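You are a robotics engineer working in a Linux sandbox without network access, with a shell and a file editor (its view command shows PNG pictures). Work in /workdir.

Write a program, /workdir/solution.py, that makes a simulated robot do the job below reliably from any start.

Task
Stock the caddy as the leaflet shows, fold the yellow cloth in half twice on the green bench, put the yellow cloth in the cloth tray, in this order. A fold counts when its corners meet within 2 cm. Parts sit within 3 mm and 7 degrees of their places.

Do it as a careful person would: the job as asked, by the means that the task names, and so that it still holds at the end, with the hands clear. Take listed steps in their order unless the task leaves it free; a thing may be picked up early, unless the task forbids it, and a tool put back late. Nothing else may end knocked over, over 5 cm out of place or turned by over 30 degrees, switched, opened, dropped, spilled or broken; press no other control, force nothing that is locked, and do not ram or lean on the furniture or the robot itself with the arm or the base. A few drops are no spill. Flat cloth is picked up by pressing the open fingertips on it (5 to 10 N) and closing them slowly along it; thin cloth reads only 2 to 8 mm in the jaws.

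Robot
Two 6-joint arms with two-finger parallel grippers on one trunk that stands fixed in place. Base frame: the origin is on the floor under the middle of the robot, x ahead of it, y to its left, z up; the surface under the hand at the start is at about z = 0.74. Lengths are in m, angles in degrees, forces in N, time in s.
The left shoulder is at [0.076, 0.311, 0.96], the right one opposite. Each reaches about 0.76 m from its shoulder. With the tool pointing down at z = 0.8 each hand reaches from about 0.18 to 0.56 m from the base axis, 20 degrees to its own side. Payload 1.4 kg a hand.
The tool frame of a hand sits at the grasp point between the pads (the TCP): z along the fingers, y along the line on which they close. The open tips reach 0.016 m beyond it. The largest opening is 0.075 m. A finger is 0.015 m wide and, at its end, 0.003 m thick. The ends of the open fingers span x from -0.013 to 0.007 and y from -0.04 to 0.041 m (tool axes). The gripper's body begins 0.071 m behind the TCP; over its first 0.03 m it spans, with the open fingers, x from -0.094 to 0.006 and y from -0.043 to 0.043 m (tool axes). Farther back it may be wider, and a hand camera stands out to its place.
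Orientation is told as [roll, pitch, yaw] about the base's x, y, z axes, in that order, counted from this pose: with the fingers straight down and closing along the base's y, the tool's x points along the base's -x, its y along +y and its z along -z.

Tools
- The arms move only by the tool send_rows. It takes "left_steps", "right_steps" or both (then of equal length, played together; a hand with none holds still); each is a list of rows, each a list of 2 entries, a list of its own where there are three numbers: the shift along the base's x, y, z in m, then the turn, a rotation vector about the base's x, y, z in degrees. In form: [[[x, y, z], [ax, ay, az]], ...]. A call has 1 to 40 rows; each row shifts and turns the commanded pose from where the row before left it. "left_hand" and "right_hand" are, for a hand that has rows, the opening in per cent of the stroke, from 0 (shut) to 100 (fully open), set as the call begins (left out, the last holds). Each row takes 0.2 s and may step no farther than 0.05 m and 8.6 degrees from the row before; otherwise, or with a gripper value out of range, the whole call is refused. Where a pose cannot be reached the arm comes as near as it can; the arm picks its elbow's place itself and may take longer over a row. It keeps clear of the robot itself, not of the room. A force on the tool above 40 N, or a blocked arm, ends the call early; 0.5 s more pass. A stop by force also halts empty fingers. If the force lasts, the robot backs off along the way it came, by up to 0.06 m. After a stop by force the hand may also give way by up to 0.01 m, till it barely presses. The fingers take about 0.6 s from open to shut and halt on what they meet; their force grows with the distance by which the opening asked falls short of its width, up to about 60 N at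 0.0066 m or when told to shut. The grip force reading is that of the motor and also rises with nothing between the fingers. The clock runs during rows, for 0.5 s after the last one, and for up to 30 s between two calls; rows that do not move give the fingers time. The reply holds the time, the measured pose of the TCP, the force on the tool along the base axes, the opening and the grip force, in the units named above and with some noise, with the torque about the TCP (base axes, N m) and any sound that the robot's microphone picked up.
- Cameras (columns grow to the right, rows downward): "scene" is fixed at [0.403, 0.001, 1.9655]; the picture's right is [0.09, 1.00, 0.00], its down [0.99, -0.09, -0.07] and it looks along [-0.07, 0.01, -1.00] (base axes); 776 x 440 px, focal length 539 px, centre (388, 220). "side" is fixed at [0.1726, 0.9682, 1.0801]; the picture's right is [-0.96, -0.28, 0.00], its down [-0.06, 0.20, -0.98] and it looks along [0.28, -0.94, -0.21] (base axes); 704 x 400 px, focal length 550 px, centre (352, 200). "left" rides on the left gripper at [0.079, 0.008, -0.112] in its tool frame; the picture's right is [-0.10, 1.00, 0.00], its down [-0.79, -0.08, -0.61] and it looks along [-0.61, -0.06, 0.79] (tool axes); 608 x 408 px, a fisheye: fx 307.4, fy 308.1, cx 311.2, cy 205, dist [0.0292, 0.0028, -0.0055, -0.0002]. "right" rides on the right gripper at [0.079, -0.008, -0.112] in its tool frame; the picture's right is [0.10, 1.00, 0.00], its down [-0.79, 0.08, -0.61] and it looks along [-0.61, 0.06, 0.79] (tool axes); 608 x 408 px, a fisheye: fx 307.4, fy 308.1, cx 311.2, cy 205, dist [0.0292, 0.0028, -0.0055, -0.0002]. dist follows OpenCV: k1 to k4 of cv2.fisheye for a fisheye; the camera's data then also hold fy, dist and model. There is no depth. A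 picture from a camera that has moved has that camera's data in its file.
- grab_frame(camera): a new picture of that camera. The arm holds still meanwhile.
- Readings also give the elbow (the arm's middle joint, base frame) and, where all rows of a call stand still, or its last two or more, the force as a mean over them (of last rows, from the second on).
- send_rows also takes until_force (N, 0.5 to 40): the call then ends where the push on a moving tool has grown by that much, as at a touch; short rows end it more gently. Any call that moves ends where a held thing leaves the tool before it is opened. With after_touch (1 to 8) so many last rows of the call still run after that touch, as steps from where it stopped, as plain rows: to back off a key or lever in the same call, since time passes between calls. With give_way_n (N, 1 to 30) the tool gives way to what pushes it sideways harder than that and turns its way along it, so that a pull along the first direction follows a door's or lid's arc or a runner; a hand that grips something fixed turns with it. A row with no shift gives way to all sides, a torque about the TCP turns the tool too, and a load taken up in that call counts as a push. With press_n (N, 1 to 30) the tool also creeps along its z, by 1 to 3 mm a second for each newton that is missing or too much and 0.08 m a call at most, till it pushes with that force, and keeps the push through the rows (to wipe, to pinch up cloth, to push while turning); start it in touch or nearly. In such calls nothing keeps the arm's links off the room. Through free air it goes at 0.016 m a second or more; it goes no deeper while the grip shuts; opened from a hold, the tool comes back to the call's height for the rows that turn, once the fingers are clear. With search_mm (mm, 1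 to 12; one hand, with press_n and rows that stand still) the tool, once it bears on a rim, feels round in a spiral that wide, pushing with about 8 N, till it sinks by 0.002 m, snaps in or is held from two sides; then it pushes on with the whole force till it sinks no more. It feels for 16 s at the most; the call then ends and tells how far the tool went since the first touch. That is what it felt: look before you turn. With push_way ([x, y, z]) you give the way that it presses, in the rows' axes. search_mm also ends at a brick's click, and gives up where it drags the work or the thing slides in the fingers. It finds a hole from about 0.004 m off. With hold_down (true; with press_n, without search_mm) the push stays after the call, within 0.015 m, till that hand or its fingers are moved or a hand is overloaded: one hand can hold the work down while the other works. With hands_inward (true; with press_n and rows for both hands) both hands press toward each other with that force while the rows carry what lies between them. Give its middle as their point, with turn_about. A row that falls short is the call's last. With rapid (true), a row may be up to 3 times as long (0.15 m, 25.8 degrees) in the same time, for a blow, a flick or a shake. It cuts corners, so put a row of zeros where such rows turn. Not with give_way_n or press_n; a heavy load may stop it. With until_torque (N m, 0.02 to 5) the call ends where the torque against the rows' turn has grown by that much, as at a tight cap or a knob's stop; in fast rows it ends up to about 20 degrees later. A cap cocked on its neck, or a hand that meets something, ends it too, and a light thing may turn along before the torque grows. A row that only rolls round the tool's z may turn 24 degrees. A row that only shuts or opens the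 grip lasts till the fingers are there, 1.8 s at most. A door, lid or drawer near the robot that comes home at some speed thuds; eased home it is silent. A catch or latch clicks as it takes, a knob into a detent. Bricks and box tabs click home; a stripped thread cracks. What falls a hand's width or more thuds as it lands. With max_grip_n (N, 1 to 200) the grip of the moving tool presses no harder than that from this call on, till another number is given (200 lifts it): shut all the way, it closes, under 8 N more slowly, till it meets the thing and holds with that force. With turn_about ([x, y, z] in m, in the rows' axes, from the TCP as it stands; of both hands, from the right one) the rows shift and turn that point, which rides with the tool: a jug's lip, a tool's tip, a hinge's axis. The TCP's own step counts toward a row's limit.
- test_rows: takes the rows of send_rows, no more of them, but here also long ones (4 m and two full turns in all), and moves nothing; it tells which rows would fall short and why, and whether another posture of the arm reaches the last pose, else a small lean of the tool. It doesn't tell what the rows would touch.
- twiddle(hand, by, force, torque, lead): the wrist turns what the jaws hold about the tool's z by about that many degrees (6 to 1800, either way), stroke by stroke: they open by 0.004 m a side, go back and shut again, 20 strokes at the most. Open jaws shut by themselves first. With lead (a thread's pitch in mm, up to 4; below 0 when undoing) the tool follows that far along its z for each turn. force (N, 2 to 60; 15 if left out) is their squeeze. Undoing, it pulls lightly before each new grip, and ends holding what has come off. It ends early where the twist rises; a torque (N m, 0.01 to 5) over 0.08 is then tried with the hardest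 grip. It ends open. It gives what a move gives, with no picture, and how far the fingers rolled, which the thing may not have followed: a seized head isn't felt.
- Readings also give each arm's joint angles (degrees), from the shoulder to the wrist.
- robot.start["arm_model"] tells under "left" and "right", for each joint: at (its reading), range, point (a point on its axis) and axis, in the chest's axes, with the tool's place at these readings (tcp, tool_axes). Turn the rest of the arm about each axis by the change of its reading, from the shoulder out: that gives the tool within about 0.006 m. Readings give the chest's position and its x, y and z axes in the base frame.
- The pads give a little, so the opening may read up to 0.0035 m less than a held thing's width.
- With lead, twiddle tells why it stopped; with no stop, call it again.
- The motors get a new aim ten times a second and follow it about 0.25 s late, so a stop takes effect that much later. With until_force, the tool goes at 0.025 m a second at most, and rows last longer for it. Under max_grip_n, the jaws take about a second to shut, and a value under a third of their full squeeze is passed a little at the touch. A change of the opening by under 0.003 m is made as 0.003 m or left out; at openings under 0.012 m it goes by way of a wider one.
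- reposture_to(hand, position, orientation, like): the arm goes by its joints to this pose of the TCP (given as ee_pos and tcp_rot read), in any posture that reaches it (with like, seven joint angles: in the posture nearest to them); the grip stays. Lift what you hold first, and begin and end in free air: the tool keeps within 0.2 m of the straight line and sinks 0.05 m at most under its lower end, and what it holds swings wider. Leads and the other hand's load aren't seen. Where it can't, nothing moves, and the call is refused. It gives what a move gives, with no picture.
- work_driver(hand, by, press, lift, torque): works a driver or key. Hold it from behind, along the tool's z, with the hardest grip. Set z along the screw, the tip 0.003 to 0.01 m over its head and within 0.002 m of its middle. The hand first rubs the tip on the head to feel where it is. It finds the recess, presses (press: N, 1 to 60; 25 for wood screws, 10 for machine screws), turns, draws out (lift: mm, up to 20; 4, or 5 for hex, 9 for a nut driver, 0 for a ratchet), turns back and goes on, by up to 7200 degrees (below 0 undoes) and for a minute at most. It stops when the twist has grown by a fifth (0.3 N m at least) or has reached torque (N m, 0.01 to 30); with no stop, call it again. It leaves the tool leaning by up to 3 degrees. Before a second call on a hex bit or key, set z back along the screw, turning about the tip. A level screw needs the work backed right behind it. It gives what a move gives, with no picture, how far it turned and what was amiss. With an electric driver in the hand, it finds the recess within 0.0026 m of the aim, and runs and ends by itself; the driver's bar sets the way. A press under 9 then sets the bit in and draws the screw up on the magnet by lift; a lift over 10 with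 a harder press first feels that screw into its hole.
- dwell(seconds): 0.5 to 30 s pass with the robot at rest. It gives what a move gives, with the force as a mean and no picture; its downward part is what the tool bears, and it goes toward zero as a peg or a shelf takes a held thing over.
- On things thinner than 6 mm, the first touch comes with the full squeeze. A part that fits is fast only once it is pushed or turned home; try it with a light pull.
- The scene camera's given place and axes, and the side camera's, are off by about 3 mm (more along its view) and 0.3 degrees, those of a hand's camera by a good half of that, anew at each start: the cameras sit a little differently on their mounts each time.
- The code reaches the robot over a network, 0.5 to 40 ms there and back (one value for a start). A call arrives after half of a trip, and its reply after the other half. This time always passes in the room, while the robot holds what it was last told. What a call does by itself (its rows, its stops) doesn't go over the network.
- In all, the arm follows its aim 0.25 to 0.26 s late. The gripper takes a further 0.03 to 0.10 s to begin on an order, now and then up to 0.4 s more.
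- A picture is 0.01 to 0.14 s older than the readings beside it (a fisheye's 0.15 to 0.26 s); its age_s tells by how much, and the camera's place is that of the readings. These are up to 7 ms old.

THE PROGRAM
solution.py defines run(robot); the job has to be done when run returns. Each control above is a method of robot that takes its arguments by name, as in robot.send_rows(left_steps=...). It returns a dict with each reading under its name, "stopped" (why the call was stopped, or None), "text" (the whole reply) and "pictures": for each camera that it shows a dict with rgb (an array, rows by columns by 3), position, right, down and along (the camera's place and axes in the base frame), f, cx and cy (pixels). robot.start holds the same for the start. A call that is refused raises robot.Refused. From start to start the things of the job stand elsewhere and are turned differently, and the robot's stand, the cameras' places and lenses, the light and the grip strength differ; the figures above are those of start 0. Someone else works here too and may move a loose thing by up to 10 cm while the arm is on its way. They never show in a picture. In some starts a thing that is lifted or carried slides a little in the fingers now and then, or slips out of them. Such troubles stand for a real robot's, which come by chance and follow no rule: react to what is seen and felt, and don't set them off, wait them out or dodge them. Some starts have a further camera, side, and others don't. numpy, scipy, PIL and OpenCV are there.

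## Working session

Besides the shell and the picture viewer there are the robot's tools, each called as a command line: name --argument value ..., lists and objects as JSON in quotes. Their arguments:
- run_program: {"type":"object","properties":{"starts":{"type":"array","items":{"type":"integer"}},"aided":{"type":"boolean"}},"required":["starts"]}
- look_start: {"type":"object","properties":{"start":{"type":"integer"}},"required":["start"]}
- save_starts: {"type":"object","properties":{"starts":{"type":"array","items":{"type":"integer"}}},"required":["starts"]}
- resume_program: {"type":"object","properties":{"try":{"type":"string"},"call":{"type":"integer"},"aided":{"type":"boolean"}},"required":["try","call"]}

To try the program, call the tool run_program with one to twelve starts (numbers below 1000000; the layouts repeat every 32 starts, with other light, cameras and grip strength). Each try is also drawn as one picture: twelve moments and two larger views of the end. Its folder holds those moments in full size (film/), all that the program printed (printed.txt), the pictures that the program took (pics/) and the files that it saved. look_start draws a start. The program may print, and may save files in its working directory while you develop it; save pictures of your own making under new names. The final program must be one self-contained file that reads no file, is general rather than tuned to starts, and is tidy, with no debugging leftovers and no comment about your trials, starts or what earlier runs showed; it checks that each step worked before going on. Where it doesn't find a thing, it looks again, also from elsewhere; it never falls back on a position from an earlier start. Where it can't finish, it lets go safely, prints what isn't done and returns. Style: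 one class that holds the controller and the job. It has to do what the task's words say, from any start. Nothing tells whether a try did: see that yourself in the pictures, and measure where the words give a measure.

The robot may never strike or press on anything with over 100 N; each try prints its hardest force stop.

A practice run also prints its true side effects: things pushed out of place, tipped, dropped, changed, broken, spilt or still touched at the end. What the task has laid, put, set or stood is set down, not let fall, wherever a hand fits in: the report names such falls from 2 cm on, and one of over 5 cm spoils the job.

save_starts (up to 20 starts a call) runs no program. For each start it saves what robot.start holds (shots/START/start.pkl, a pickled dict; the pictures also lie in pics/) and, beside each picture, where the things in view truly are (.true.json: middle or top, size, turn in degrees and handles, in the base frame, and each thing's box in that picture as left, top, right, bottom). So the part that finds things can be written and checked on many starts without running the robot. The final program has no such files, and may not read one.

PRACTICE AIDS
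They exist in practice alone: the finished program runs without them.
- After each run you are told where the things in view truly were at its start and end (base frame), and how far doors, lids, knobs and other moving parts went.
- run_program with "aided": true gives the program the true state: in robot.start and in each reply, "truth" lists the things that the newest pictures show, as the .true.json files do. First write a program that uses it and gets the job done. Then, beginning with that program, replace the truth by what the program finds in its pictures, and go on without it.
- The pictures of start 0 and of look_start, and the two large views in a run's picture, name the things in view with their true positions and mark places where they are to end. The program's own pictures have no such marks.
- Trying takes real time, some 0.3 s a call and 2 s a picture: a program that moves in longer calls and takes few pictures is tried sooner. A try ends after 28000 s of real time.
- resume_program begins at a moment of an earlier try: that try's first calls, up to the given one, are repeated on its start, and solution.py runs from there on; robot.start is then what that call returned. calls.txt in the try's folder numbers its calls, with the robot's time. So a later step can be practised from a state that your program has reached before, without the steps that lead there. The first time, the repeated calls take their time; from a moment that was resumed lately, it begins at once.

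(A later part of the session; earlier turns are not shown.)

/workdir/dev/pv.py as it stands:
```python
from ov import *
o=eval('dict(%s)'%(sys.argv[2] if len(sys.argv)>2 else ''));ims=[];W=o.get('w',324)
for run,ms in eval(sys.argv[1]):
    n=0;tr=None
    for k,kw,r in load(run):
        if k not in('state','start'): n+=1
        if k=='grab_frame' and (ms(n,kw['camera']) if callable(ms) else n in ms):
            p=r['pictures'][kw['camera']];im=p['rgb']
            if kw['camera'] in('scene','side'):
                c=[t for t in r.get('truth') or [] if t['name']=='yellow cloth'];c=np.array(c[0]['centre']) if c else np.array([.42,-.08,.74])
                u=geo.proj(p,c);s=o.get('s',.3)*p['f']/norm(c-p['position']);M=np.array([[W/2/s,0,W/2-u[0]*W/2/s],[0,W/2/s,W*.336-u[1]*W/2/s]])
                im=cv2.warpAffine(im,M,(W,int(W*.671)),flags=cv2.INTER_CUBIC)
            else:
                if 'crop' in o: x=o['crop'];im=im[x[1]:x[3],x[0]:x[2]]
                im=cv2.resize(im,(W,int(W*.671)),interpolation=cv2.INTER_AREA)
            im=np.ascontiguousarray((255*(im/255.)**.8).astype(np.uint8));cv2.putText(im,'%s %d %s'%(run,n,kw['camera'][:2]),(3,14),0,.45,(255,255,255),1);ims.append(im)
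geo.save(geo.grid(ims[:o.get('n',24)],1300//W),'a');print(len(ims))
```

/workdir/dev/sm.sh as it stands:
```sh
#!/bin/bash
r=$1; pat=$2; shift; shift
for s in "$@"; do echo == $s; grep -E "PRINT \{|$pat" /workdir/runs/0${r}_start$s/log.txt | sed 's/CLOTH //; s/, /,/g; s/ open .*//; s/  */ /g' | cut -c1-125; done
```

View /workdir/v/a.png

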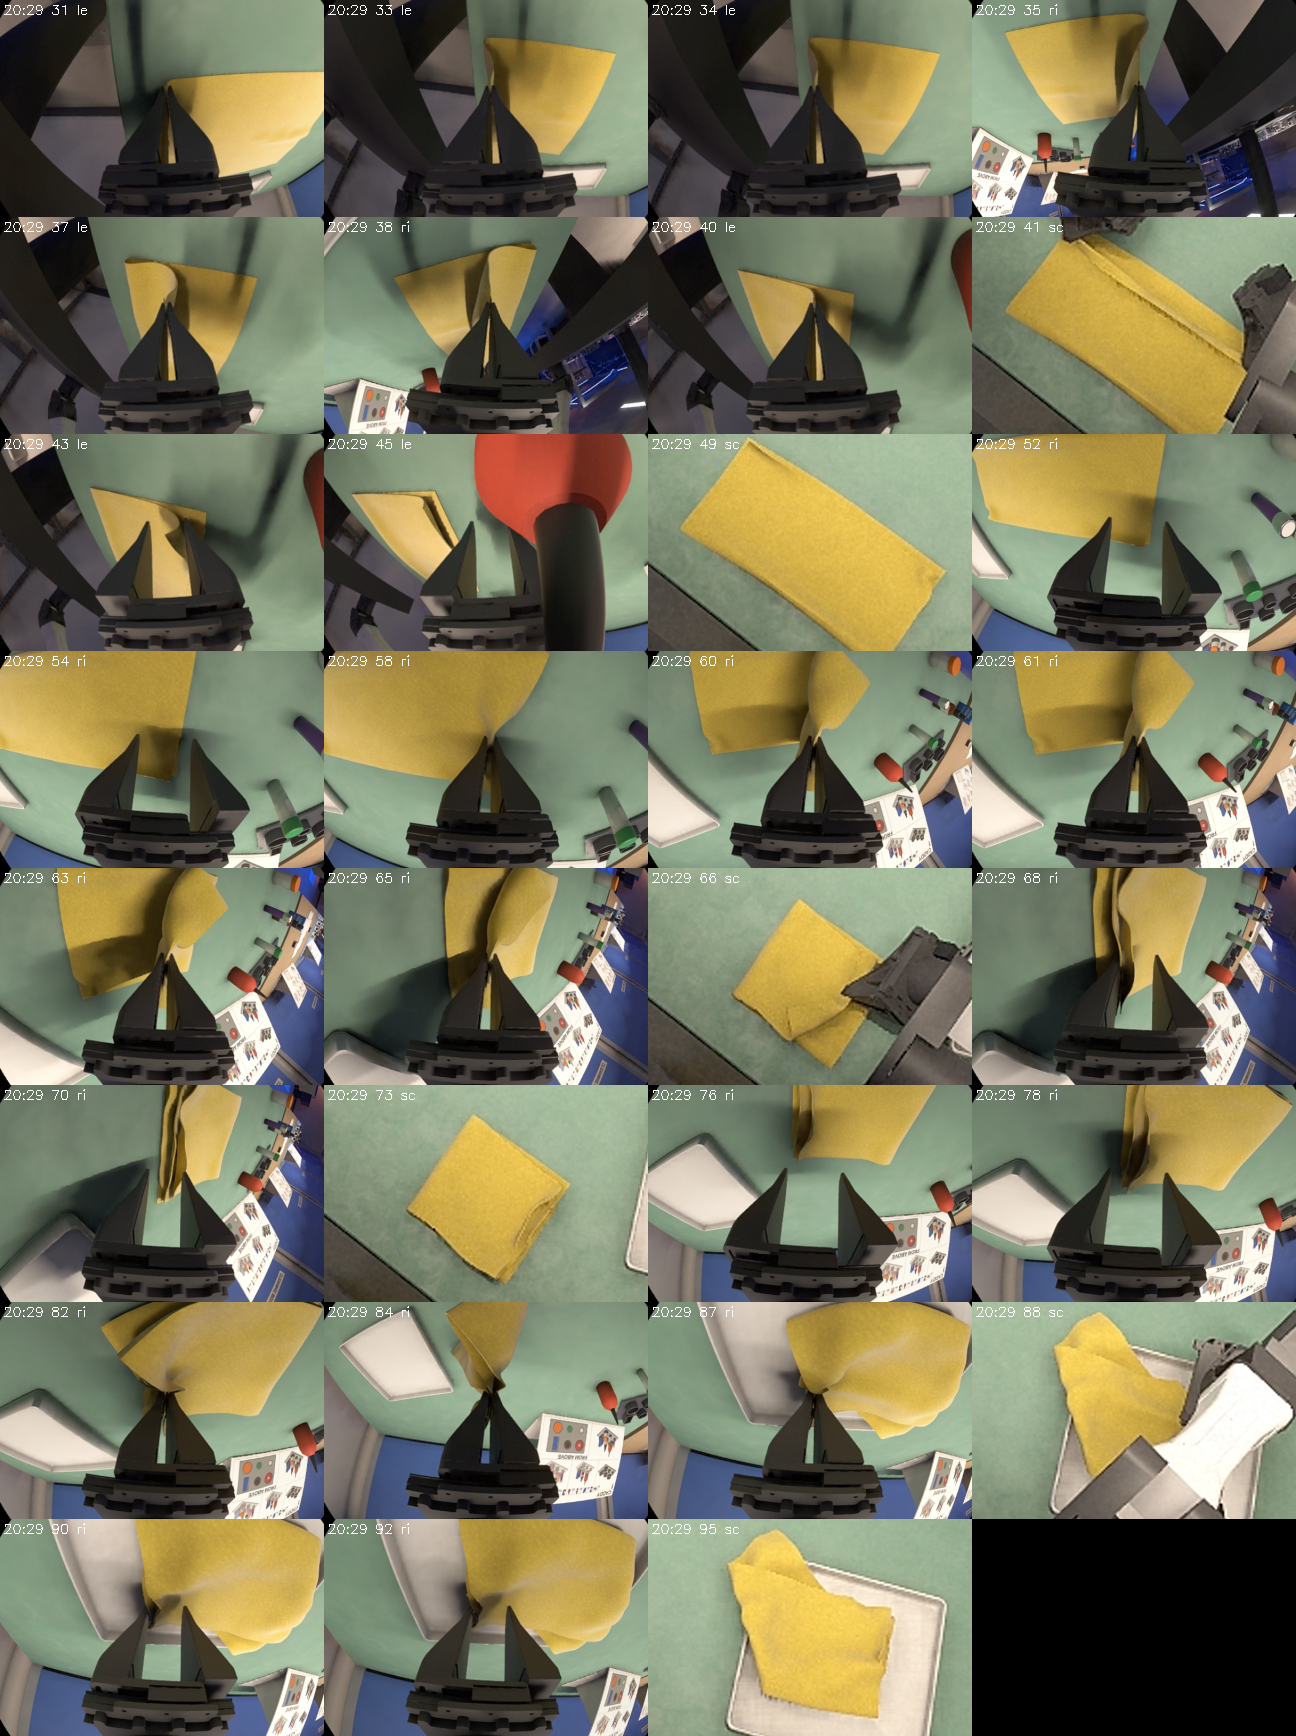

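```bash
cd /workdir; dev/sm.sh 20 "CLOTH (pinched|laid|swept|lifted)|PINCH|PLAN[12]" 7 39 3 26 10 42 | awk '/^==/{n=0} {n++} n<=14'; dev/sm.sh 20 "SIGHT|lifted" 35 61
```

```text
== 7
PRINT {}
[19 38] PLAN1 1.7261295975827085 [419.6 0.6 740. ] 4.0 [11,11]
[30 60] PINCH left soft 19.8 firm 2.3 [-0.2 0.8 9.8] right soft 2.8 firm 1.8 [ 0.6 -0.6 13.3]
[31 60] pinched [[343,152,744],[378,-122,747],[638,-102,741],[605,193,741]] top 0.752
[33 66] lifted [[281,128,836],[286,-126,807],[459,-134,741],[424,162,741]] top 0.845
[41 71] laid [[392,147,752],[401,-101,743],[460,-135,741],[428,163,741]] top 0.767
[45 74] swept [[411,156,752],[423,-99,759],[478,-132,741],[426,162,741]] top 0.759
[49 85] PLAN2 1.4102419084855742 right 2 20
[57 105] PINCH right soft 12.4 firm 9.0 [-3.7 -5.3 9.3]
[58 105] pinched [[406,164,747],[419,-85,759],[473,-120,741],[415,172,741]] top 0.764
[60 111] lifted [[437,9,837],[419,-85,758],[473,-120,741],[439,147,767]] top 0.853
[66 115] laid [[442,-74,775],[421,-92,756],[475,-121,741],[475,90,741]] top 0.775
[70 118] swept [[442,-111,769],[416,-96,745],[473,-133,741],[478,79,741]] top 0.772
== 39
PRINT {'roll': (0,20,0)}
[19 40] PLAN1 1.524859654331372 [421.4 -1.4 740. ] 4.0 [11,11]
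[30 61] PINCH left soft 2.6 firm 2.1 [-1. -1.1 12.8] right soft 2.6 firm 2.1 [-2.3 -0.5 12.1]
[31 61] pinched [[350,158,748],[368,-121,754],[633,-113,741],[613,179,741]] top 0.76
[33 68] lifted [[285,132,838],[303,-153,840],[456,-151,741],[438,146,741]] top 0.847
[41 72] laid [[405,139,752],[423,-142,756],[458,-153,741],[446,145,741]] top 0.762
[45 76] swept [[444,134,743],[450,-135,757],[474,-151,741],[454,144,741]] top 0.757
[48 86] PLAN2 2.537926843247277 right 2 30
[56 106] PINCH right soft 2.6 firm 2.1 [-1. 3.8 9.1]
[57 106] pinched [[457,138,745],[465,-136,756],[471,-144,741],[460,151,741]] top 0.758
[59 112] lifted [[447,-28,832],[464,-136,756],[471,-144,741],[459,149,750]] top 0.843
[65 116] laid [[467,-109,758],[465,-136,756],[472,-145,741],[493,75,741]] top 0.782
[69 120] swept [[455,-116,766],[465,-137,756],[471,-145,741],[492,77,742]] top 0.78
== 3
PRINT {'rel': (0.05,0.05,0.03),'low': (0.012,0.02,0.012),'sweep': ((0.03,0.02),(0.03,0.02),(0,0.01))}
[19 41] PLAN1 2.0878261113630083 [456.8 9.1 740. ] -2.0 [11,11]
[29 58] PINCH left soft 2.7 firm 2.3 [-0.9 0.6 10.1] right soft 2.5 firm 1.9 [ 0.5 -0.7 10.8]
[30 58] pinched [[346,180,740],[339,-108,745],[608,-113,741],[615,172,741]] top 0.757
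[32 64] lifted [[331,163,828],[341,-128,837],[497,-121,741],[477,176,741]] top 0.846
[40 69] laid [[441,175,745],[461,-109,756],[497,-122,741],[478,176,741]] top 0.764
[44 72] swept [[474,175,757],[494,-112,754],[497,-122,741],[485,176,741]] top 0.757
[48 83] PLAN2 8.530855437579312 left 0 30
[56 104] PINCH left soft 3.2 firm 3.2 [-3.3 2.8 8.6]
[57 104] pinched [[479,164,754],[489,-124,761],[482,-129,741],[488,164,741]] top 0.762
[59 110] lifted [[477,165,756],[470,56,843],[466,39,843],[488,164,741]] top 0.86
[65 114] laid [[481,172,750],[485,141,766],[481,125,784],[488,165,741]] top 0.784
[69 117] swept [[483,177,749],[485,132,770],[476,120,787],[489,171,741]] top 0.787
== 26
PRINT {'off': (0,0.075,0.03),'p': (0.04,0.05,0.05)}
[20 44] PLAN1 1.82436422766317 [436.2 -59.1 740. ] 4.0 [11,11]
[31 66] PINCH left soft 3.0 firm 2.3 [-0.4 0. 14.5] right soft 5.0 firm 2.3 [-2.8 -0.2 11.4]
[32 66] pinched [[335,47,743],[386,-238,743],[645,-195,741],[594,98,741]] top 0.757
[34 73] lifted [[291,81,830],[315,-215,831],[460,-211,741],[450,86,741]] top 0.845
[42 78] laid [[410,85,748],[423,-210,746],[461,-211,741],[452,87,741]] top 0.761
[46 81] swept [[426,85,758],[445,-208,756],[471,-210,741],[453,87,741]] top 0.758
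[49 92] PLAN2 0.5258150498836212 right 2 10
[57 111] PINCH right soft 10.2 firm 4.0 [-0.4 0.1 9.2]
[58 111] pinched [[404,79,756],[443,-192,756],[468,-197,741],[435,92,743]] top 0.762
[60 116] lifted [[410,-73,854],[447,-189,756],[467,-194,741],[449,-66,843]] top 0.856
[66 121] laid [[441,-145,780],[450,-197,755],[465,-204,741],[477,-132,777]] top 0.78
[70 124] swept [[459,-193,748],[457,-198,744],[465,-204,741],[493,-165,757]] top 0.774
== 10
PRINT {'roll': (0,35,0),'sweep': ((0.035,0.012),(0.05,0.012),(0,0.01))}
[19 46] PLAN1 2.4426031344374723 [509.8 -64.3 740. ] -3.0 [11,11]
[30 68] PINCH left soft 2.4 firm 2.4 [-0.4 1.6 8.8] right soft 2.4 firm 1.8 [-0.5 -1.1 6.8]
[31 68] pinched [[474,65,751],[469,-221,745],[733,-234,741],[737,64,741]] top 0.755
[33 75] lifted [[381,88,842],[371,-202,838],[520,-218,741],[541,79,741]] top 0.846
[41 80] laid [[507,78,755],[486,-212,755],[520,-218,741],[537,80,741]] top 0.761
[45 83] swept [[525,77,754],[517,-214,749],[520,-218,741],[538,80,741]] top 0.757
[48 93] PLAN2 2.6025465895900135 right 2 30
[56 112] PINCH right soft 9.5 firm 3.5 [-5.8 -4.3 8.3]
[57 112] pinched [[527,90,767],[520,-199,749],[522,-204,741],[532,93,741]] top 0.767
[59 118] lifted [[515,-75,859],[520,-199,749],[522,-204,741],[510,-55,831]] top 0.86
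[65 122] laid [[523,-165,786],[519,-204,748],[521,-209,741],[523,-139,775]] top 0.786
[69 126] swept [[528,-211,763],[518,-218,743],[518,-221,741],[532,-204,761]] top 0.763
== 42
PRINT {'roll': (-10,35,0),'sweep': ((0.04,0.008),(0.07,0.02),(0.03,0.01))}
[19 43] PLAN1 2.3478378202934627 [509.6 -61.5 740. ] -3.0 [11,11]
[30 65] PINCH left soft 2.5 firm 2.5 [ 0. 1.3 10.6] right soft 2.9 firm 2.2 [-0.9 -0.8 13.9]
[31 65] pinched [[476,64,741],[468,-222,742],[735,-230,741],[741,62,741]] top 0.756
[33 73] lifted [[385,90,831],[374,-207,827],[531,-209,741],[539,88,741]] top 0.846
[41 78] laid [[500,90,745],[500,-205,746],[545,-205,741],[541,91,741]] top 0.76
[45 81] swept [[529,91,751],[533,-203,754],[547,-203,741],[538,92,741]] top 0.755
[48 91] PLAN2 2.59765623333051 right 2 30
[56 111] PINCH right soft 3.6 firm 2.9 [-3.3 -3. 9.9]
[57 111] pinched [[529,83,764],[530,-190,757],[547,-193,741],[530,83,760]] top 0.77
[59 117] lifted [[512,-89,847],[531,-191,756],[546,-194,741],[512,-87,844]] top 0.856
[65 121] laid [[522,-172,773],[532,-206,755],[545,-210,741],[522,-168,769]] top 0.778
[69 125] swept [[518,-212,752],[536,-220,751],[545,-225,741],[522,-199,760]] top 0.774
== 35
PRINT {'rel': (0.015,0.02,0.03),'sweep': ((0.06,0.005),(0.06,0.005),(0,0.01))}
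[22 48] SIGHT left [1 1 1 1] [ 3.5 -6.1 6.2 -0.7] [328. 180.6 328. 26. ]
[23 48] SIGHT right [1 1 1 0] [-25.8 0.4 -21. 3.7] [ 296.4 51.1 298.5 -105.6]
[25 49] SIGHT left [1 0 1 1] [ 0.4 0.8 -0.2 0. ] [328.4 181.4 327.8 20.6]
[26 49] SIGHT right [1 1 1 0] [ 1.7 0. -0.5 3.4] [ 298. 54.4 298. -102.2]
[32 64] lifted [[332,179,846],[343,-112,821],[509,-106,741],[498,191,741]] top 0.846
[33 64] SIGHT left [0 1 0 0] [0. 0. 0.1 6.3] [457.8 24.4 460.6 190.6]
== 61
PRINT {'p': (0.025,0.03,0.03)}
[23 50] SIGHT left [1 0 1 1] [-4.7 -5.4 -5.9 -0.9] [244.7 54.2 267.9 -99.5]
[24 50] SIGHT right [1 1 1 0] [-3.5 -0.5 -1.6 4.5] [ 266.7 -75.4 293. -228.5]
[26 52] SIGHT left [1 0 1 1] [-0.9 -1.7 -1.4 -0.2] [ 243.8 52.4 267.2 -104.2]
[27 52] SIGHT right [1 1 0 0] [0.9 0.2 1.8 1.3] [ 266.8 -70.6 294.8 -227.2]
[33 65] lifted [[294,79,836],[316,-203,832],[480,-190,741],[465,107,741]] top 0.842
[34 65] SIGHT left [1 1 1 0] [-0.7 -0.1 -0.2 -6.9] [423.6 -56.5 411. 96.1]
[35 65] SIGHT right [1 0 1 1] [34.9 5.8 45.8 3.8] [ 470.3 -186.2 468.1 -28.8]
[37 68] SIGHT left [0 1 0 0] [ 0. 0. -0.3 3.1] [424.1 -63.3 410.7 99.2]
```

```bash
cd /workdir/dev; python pv.py "[('20:7',[31,33,37,38,40,49,54,58]),('20:39',[53,57,59,65]),('20:35',[32,33]),('20:61',[36,37])]" "w=324,s=.2,n=32"
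```

```text
15
```

View /workdir/v/a.png

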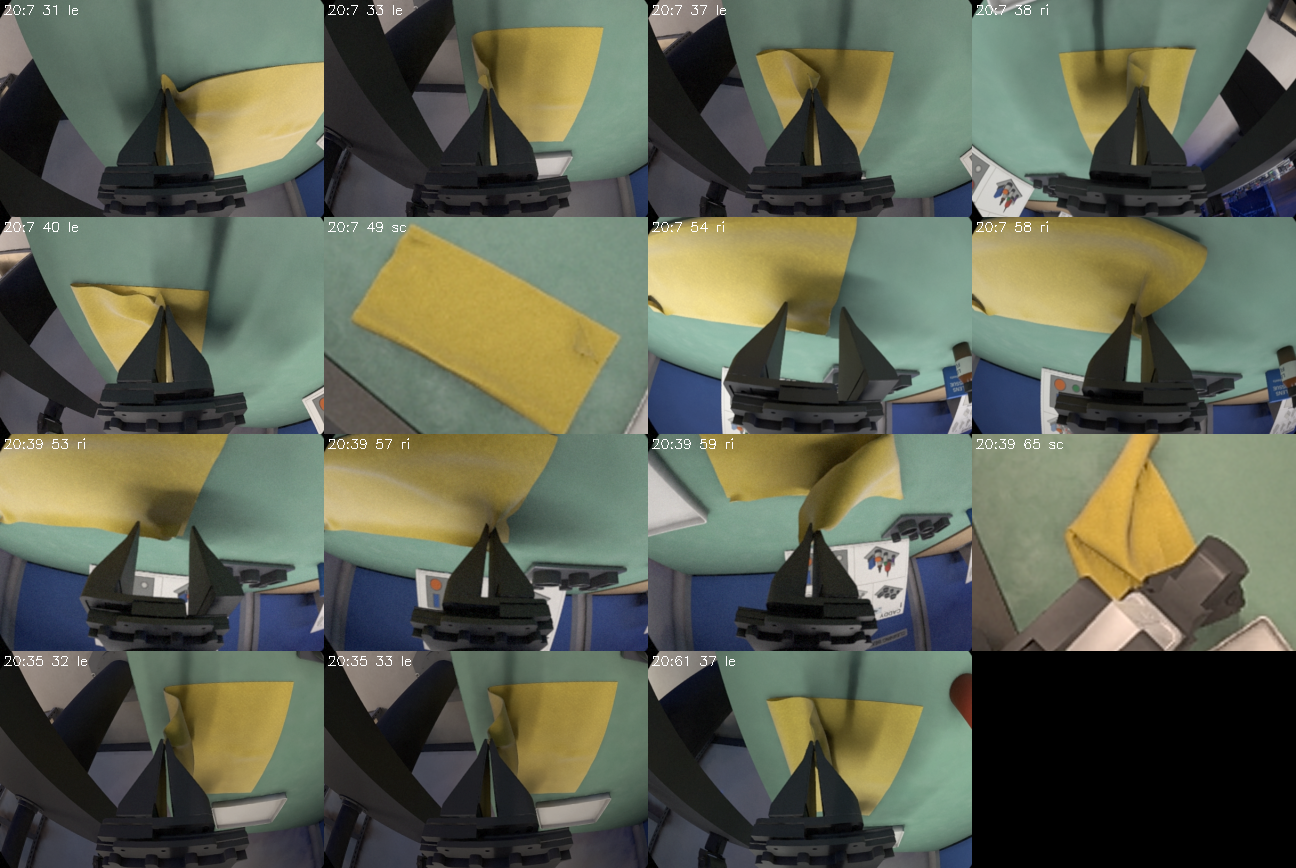

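```bash
cd /workdir; dev/sm.sh 20 "SIGHT|start|pinched|lifted|apex|laid|opened|swept" 7 | head -24; cd dev; python pv.py "[('20:7',[24,27,35,38,41]),('20:39',[41,42,44,48])]" "w=430,s=.2,n=32"
```

```text
== 7
[4 6] start [[329,161,741],[353,-134,741],[646,-95,741],[625,171,741]] top 0.765
PRINT {}
[23 49] SIGHT left [1 0 1 1] [-1.6 -3.1 -0.9 -0.1] [328.8 158.9 342.3 2.4]
[24 49] SIGHT right [1 1 1 0] [-4.8 -0.4 -3.1 2.9] [ 336.5 26. 350.9 -130.2]
[26 51] SIGHT left [1 0 1 1] [ 1.1 -1.2 -0.3 -0. ] [329.9 157.7 342.2 -0.6]
[27 51] SIGHT right [1 1 1 1] [ 2.8 -3.1 2.4 3.7] [ 339. 26.1 353.4 -126.5]
[31 60] pinched [[343,152,744],[378,-122,747],[638,-102,741],[605,193,741]] top 0.752
[33 66] lifted [[281,128,836],[286,-126,807],[459,-134,741],[424,162,741]] top 0.845
[34 66] SIGHT left [1 1 0 0] [30.3 2.4 15.7 12.9] [450.9 -9. 423.5 161. ]
[35 66] SIGHT right [1 0 1 1] [31. 18.9 33.6 2.7] [ 462.4 -128.1 452.3 15.2]
[35 66] apex [[281,128,836],[286,-126,807],[459,-134,741],[424,162,741]] top 0.845
[37 69] SIGHT left [1 1 0 0] [ 1.3 0.2 0.1 -1.6] [450.2 3.3 423.6 159.5]
[38 69] SIGHT right [1 0 0 1] [0.4 1.4 0.2 0. ] [ 462.8 -126.7 451.3 31.5]
[38 69] apex [[346,142,797],[364,-108,765],[459,-134,741],[425,162,741]] top 0.805
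[41 71] laid [[392,147,752],[401,-101,743],[460,-135,741],[428,163,741]] top 0.767
[43 72] opened [[395,151,770],[411,-98,759],[464,-134,741],[428,163,741]] top 0.77
[45 74] swept [[411,156,752],[423,-99,759],[478,-132,741],[426,162,741]] top 0.759
[52 94] SIGHT right [1 0 0 1] [-1. -6.6 1.1 -6.8] [431. 157.8 290.3 134.4]
[54 96] SIGHT right [1 0 0 1] [ 4.3 2.5 -0.1 0.4] [435.3 160.3 288.2 134.4]
[58 105] pinched [[406,164,747],[419,-85,759],[473,-120,741],[415,172,741]] top 0.764
[60 111] lifted [[437,9,837],[419,-85,758],[473,-120,741],[439,147,767]] top 0.853
[61 111] SIGHT right [1 1 0 0] [-2. 12.7 -3.9 10.2] [ 335.2 -141. 476.3 -120.4]
[61 111] apex [[437,9,837],[419,-85,758],[473,-120,741],[438,147,767]] top 0.853
7
```

View /workdir/v/a.png

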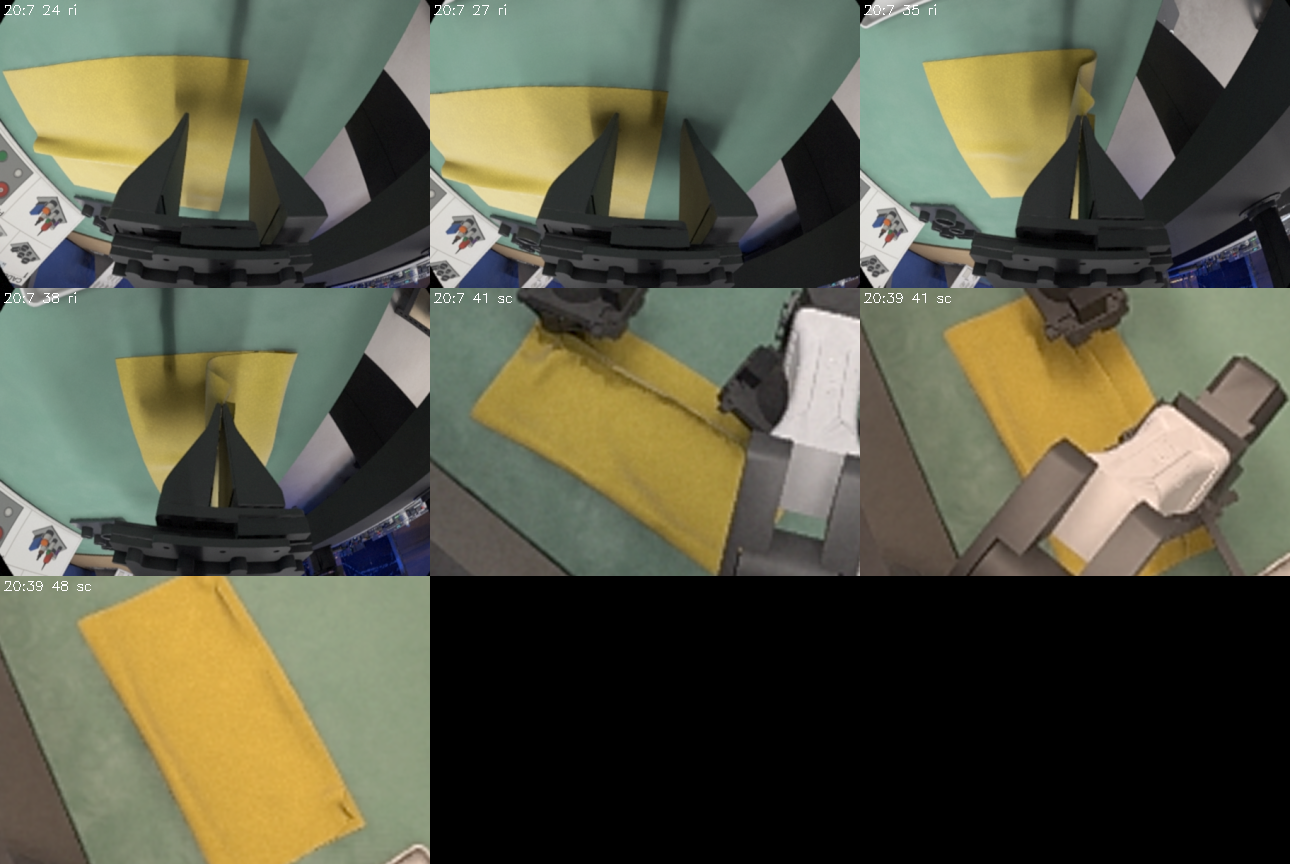

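```bash
cd /workdir; for s in 7 39 29 61 3 35 26 58 10 42 19 51; do echo $s $(grep -E "look right" runs/020_start$s/log.txt | head -3 | sed 's/.*s //' | tr '\n' '|') $(grep -E "SIGHT" runs/020_start$s/log.txt | head -4 | sed 's/.*SIGHT //; s/\] \[[^[]*$/]/; s/  */ /g; s/\[[01 ]*\]//' | tr '\n' '|'); done; cd dev; python ov.py 20:35 "[13,15,17,12,14,16]" "cols=2"
```

```text
7 tra 0.60/0.60/3.1|tra 0.61/0.61/3.6|tra 0.65/0.65/1.3| left [-1.6 -3.1 -0.9 -0.1]|right [-4.8 -0.4 -3.1 2.9]|left [ 1.1 -1.2 -0.3 -0. ]|right [ 2.8 -3.1 2.4 3.7]|
39 tra 0.62/0.62/3.1|tra 0.58/0.57/3.0|tra 0.64/0.64/2.0| left [-2.1 -6.4 -2.1 -4.2]|right [-2.6 -0.2 -1.1 7.1]|left [ 1.4 -0.1 -0.4 4.5]|right [ 4.9 -9.8 2.9 2.2]|
29 tra 0.65/0.64/1.6; air 0.92/0.78/1.9|tra 0.60/0.60/2.8|tra 0.73/0.73/2.1| left [-4.5 -4.6 -5.2 -0.8]|right [ 1.7 0.3 3.7 -2.7]|left [ 0.1 -0.9 0.4 0.1]|right [ 0.1 0. 0. -1.7]|
61 tra 0.62/0.62/2.8|tra 0.50/0.50/2.8|tra 0.52/0.52/1.8| left [-4.7 -5.4 -5.9 -0.9]|right [-3.5 -0.5 -1.6 4.5]|left [-0.9 -1.7 -1.4 -0.2]|right [0.9 0.2 1.8 1.3]|
3 tra 0.49/0.49/1.9|tra 0.67/0.67/3.9|tra 0.65/0.65/1.7| left [ 1.7 -2.7 4.8 -0.2]|right [-7.4 0.2 -9.3 -2.4]|left [ 1.4 -0.4 -0.7 0. ]|right [-2.3 0.1 -1.9 1.6]|
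35 tra 0.70/0.70/2.4|tra 0.71/0.71/2.7|tra 0.54/0.54/1.7| left [ 3.5 -6.1 6.2 -0.7]|right [-25.8 0.4 -21. 3.7]|left [ 0.4 0.8 -0.2 0. ]|right [ 1.7 0. -0.5 3.4]|
26 tra 0.55/0.55/2.2|tra 0.60/0.60/2.9|tra 0.64/0.64/2.0| left [ 1.1 -10.1 -1. -0.2]|right [-1.2 -0.2 0.6 -3.1]|left [-0.6 -1.1 0.1 0. ]|right [1.1 0.2 1.1 1.5]|
58 tra 0.60/0.60/1.7|tra 0.70/0.70/1.5|tra 0.68/0.68/2.0| left [ 2.2 -10.9 -0.1 -0. ]|right [ 4.6 1.6 4.9 -0.2]|left [ 0.2 -0.8 -1.1 -0.2]|right [1.3 0.2 1.5 1.2]|
10 tra 0.68/0.68/0.9; swa 0.87/0.83/1.1|tra 0.66/0.66/1.8|tra 0.72/0.72/2.6| left [3.1 2.4 3.4 6.8]|right [4.8 0.1 4.7 2.1]|left [ 0.4 -3.3 -0.7 0. ]|right [ 0.2 -0. 0.2 1.9]|
42 tra 0.61/0.60/1.9|tra 0.53/0.53/2.6|tra 0.47/0.47/2.2| left [ 1.2 -1.7 2.3 -0.1]|right [-0.8 0. 0.4 7.1]|left [ 1.2 -2.2 0.7 -0. ]|right [ 1.8 -0.1 2.5 1.3]|
19 tra 0.69/0.69/2.8|tra 0.66/0.66/3.8|tra 0.65/0.65/2.1| left [-3.8 -5.2 -4.5 -0.7]|right [-0.6 -0.1 -3.5 7.4]|left [-0.8 -0.7 -0.6 -0.1]|right [-0.7 -0.1 -0.6 0.8]|
51 tra 0.70/0.70/2.8|tra 0.70/0.69/3.1|tra 0.65/0.65/1.7| left [-3.7 -4.1 -4.1 -0.7]|right [5.2 1.3 3.4 4. ]|left [-2.4 -0.5 -1.3 -0.2]|right [1.1 0.2 2. 1.5]|
```

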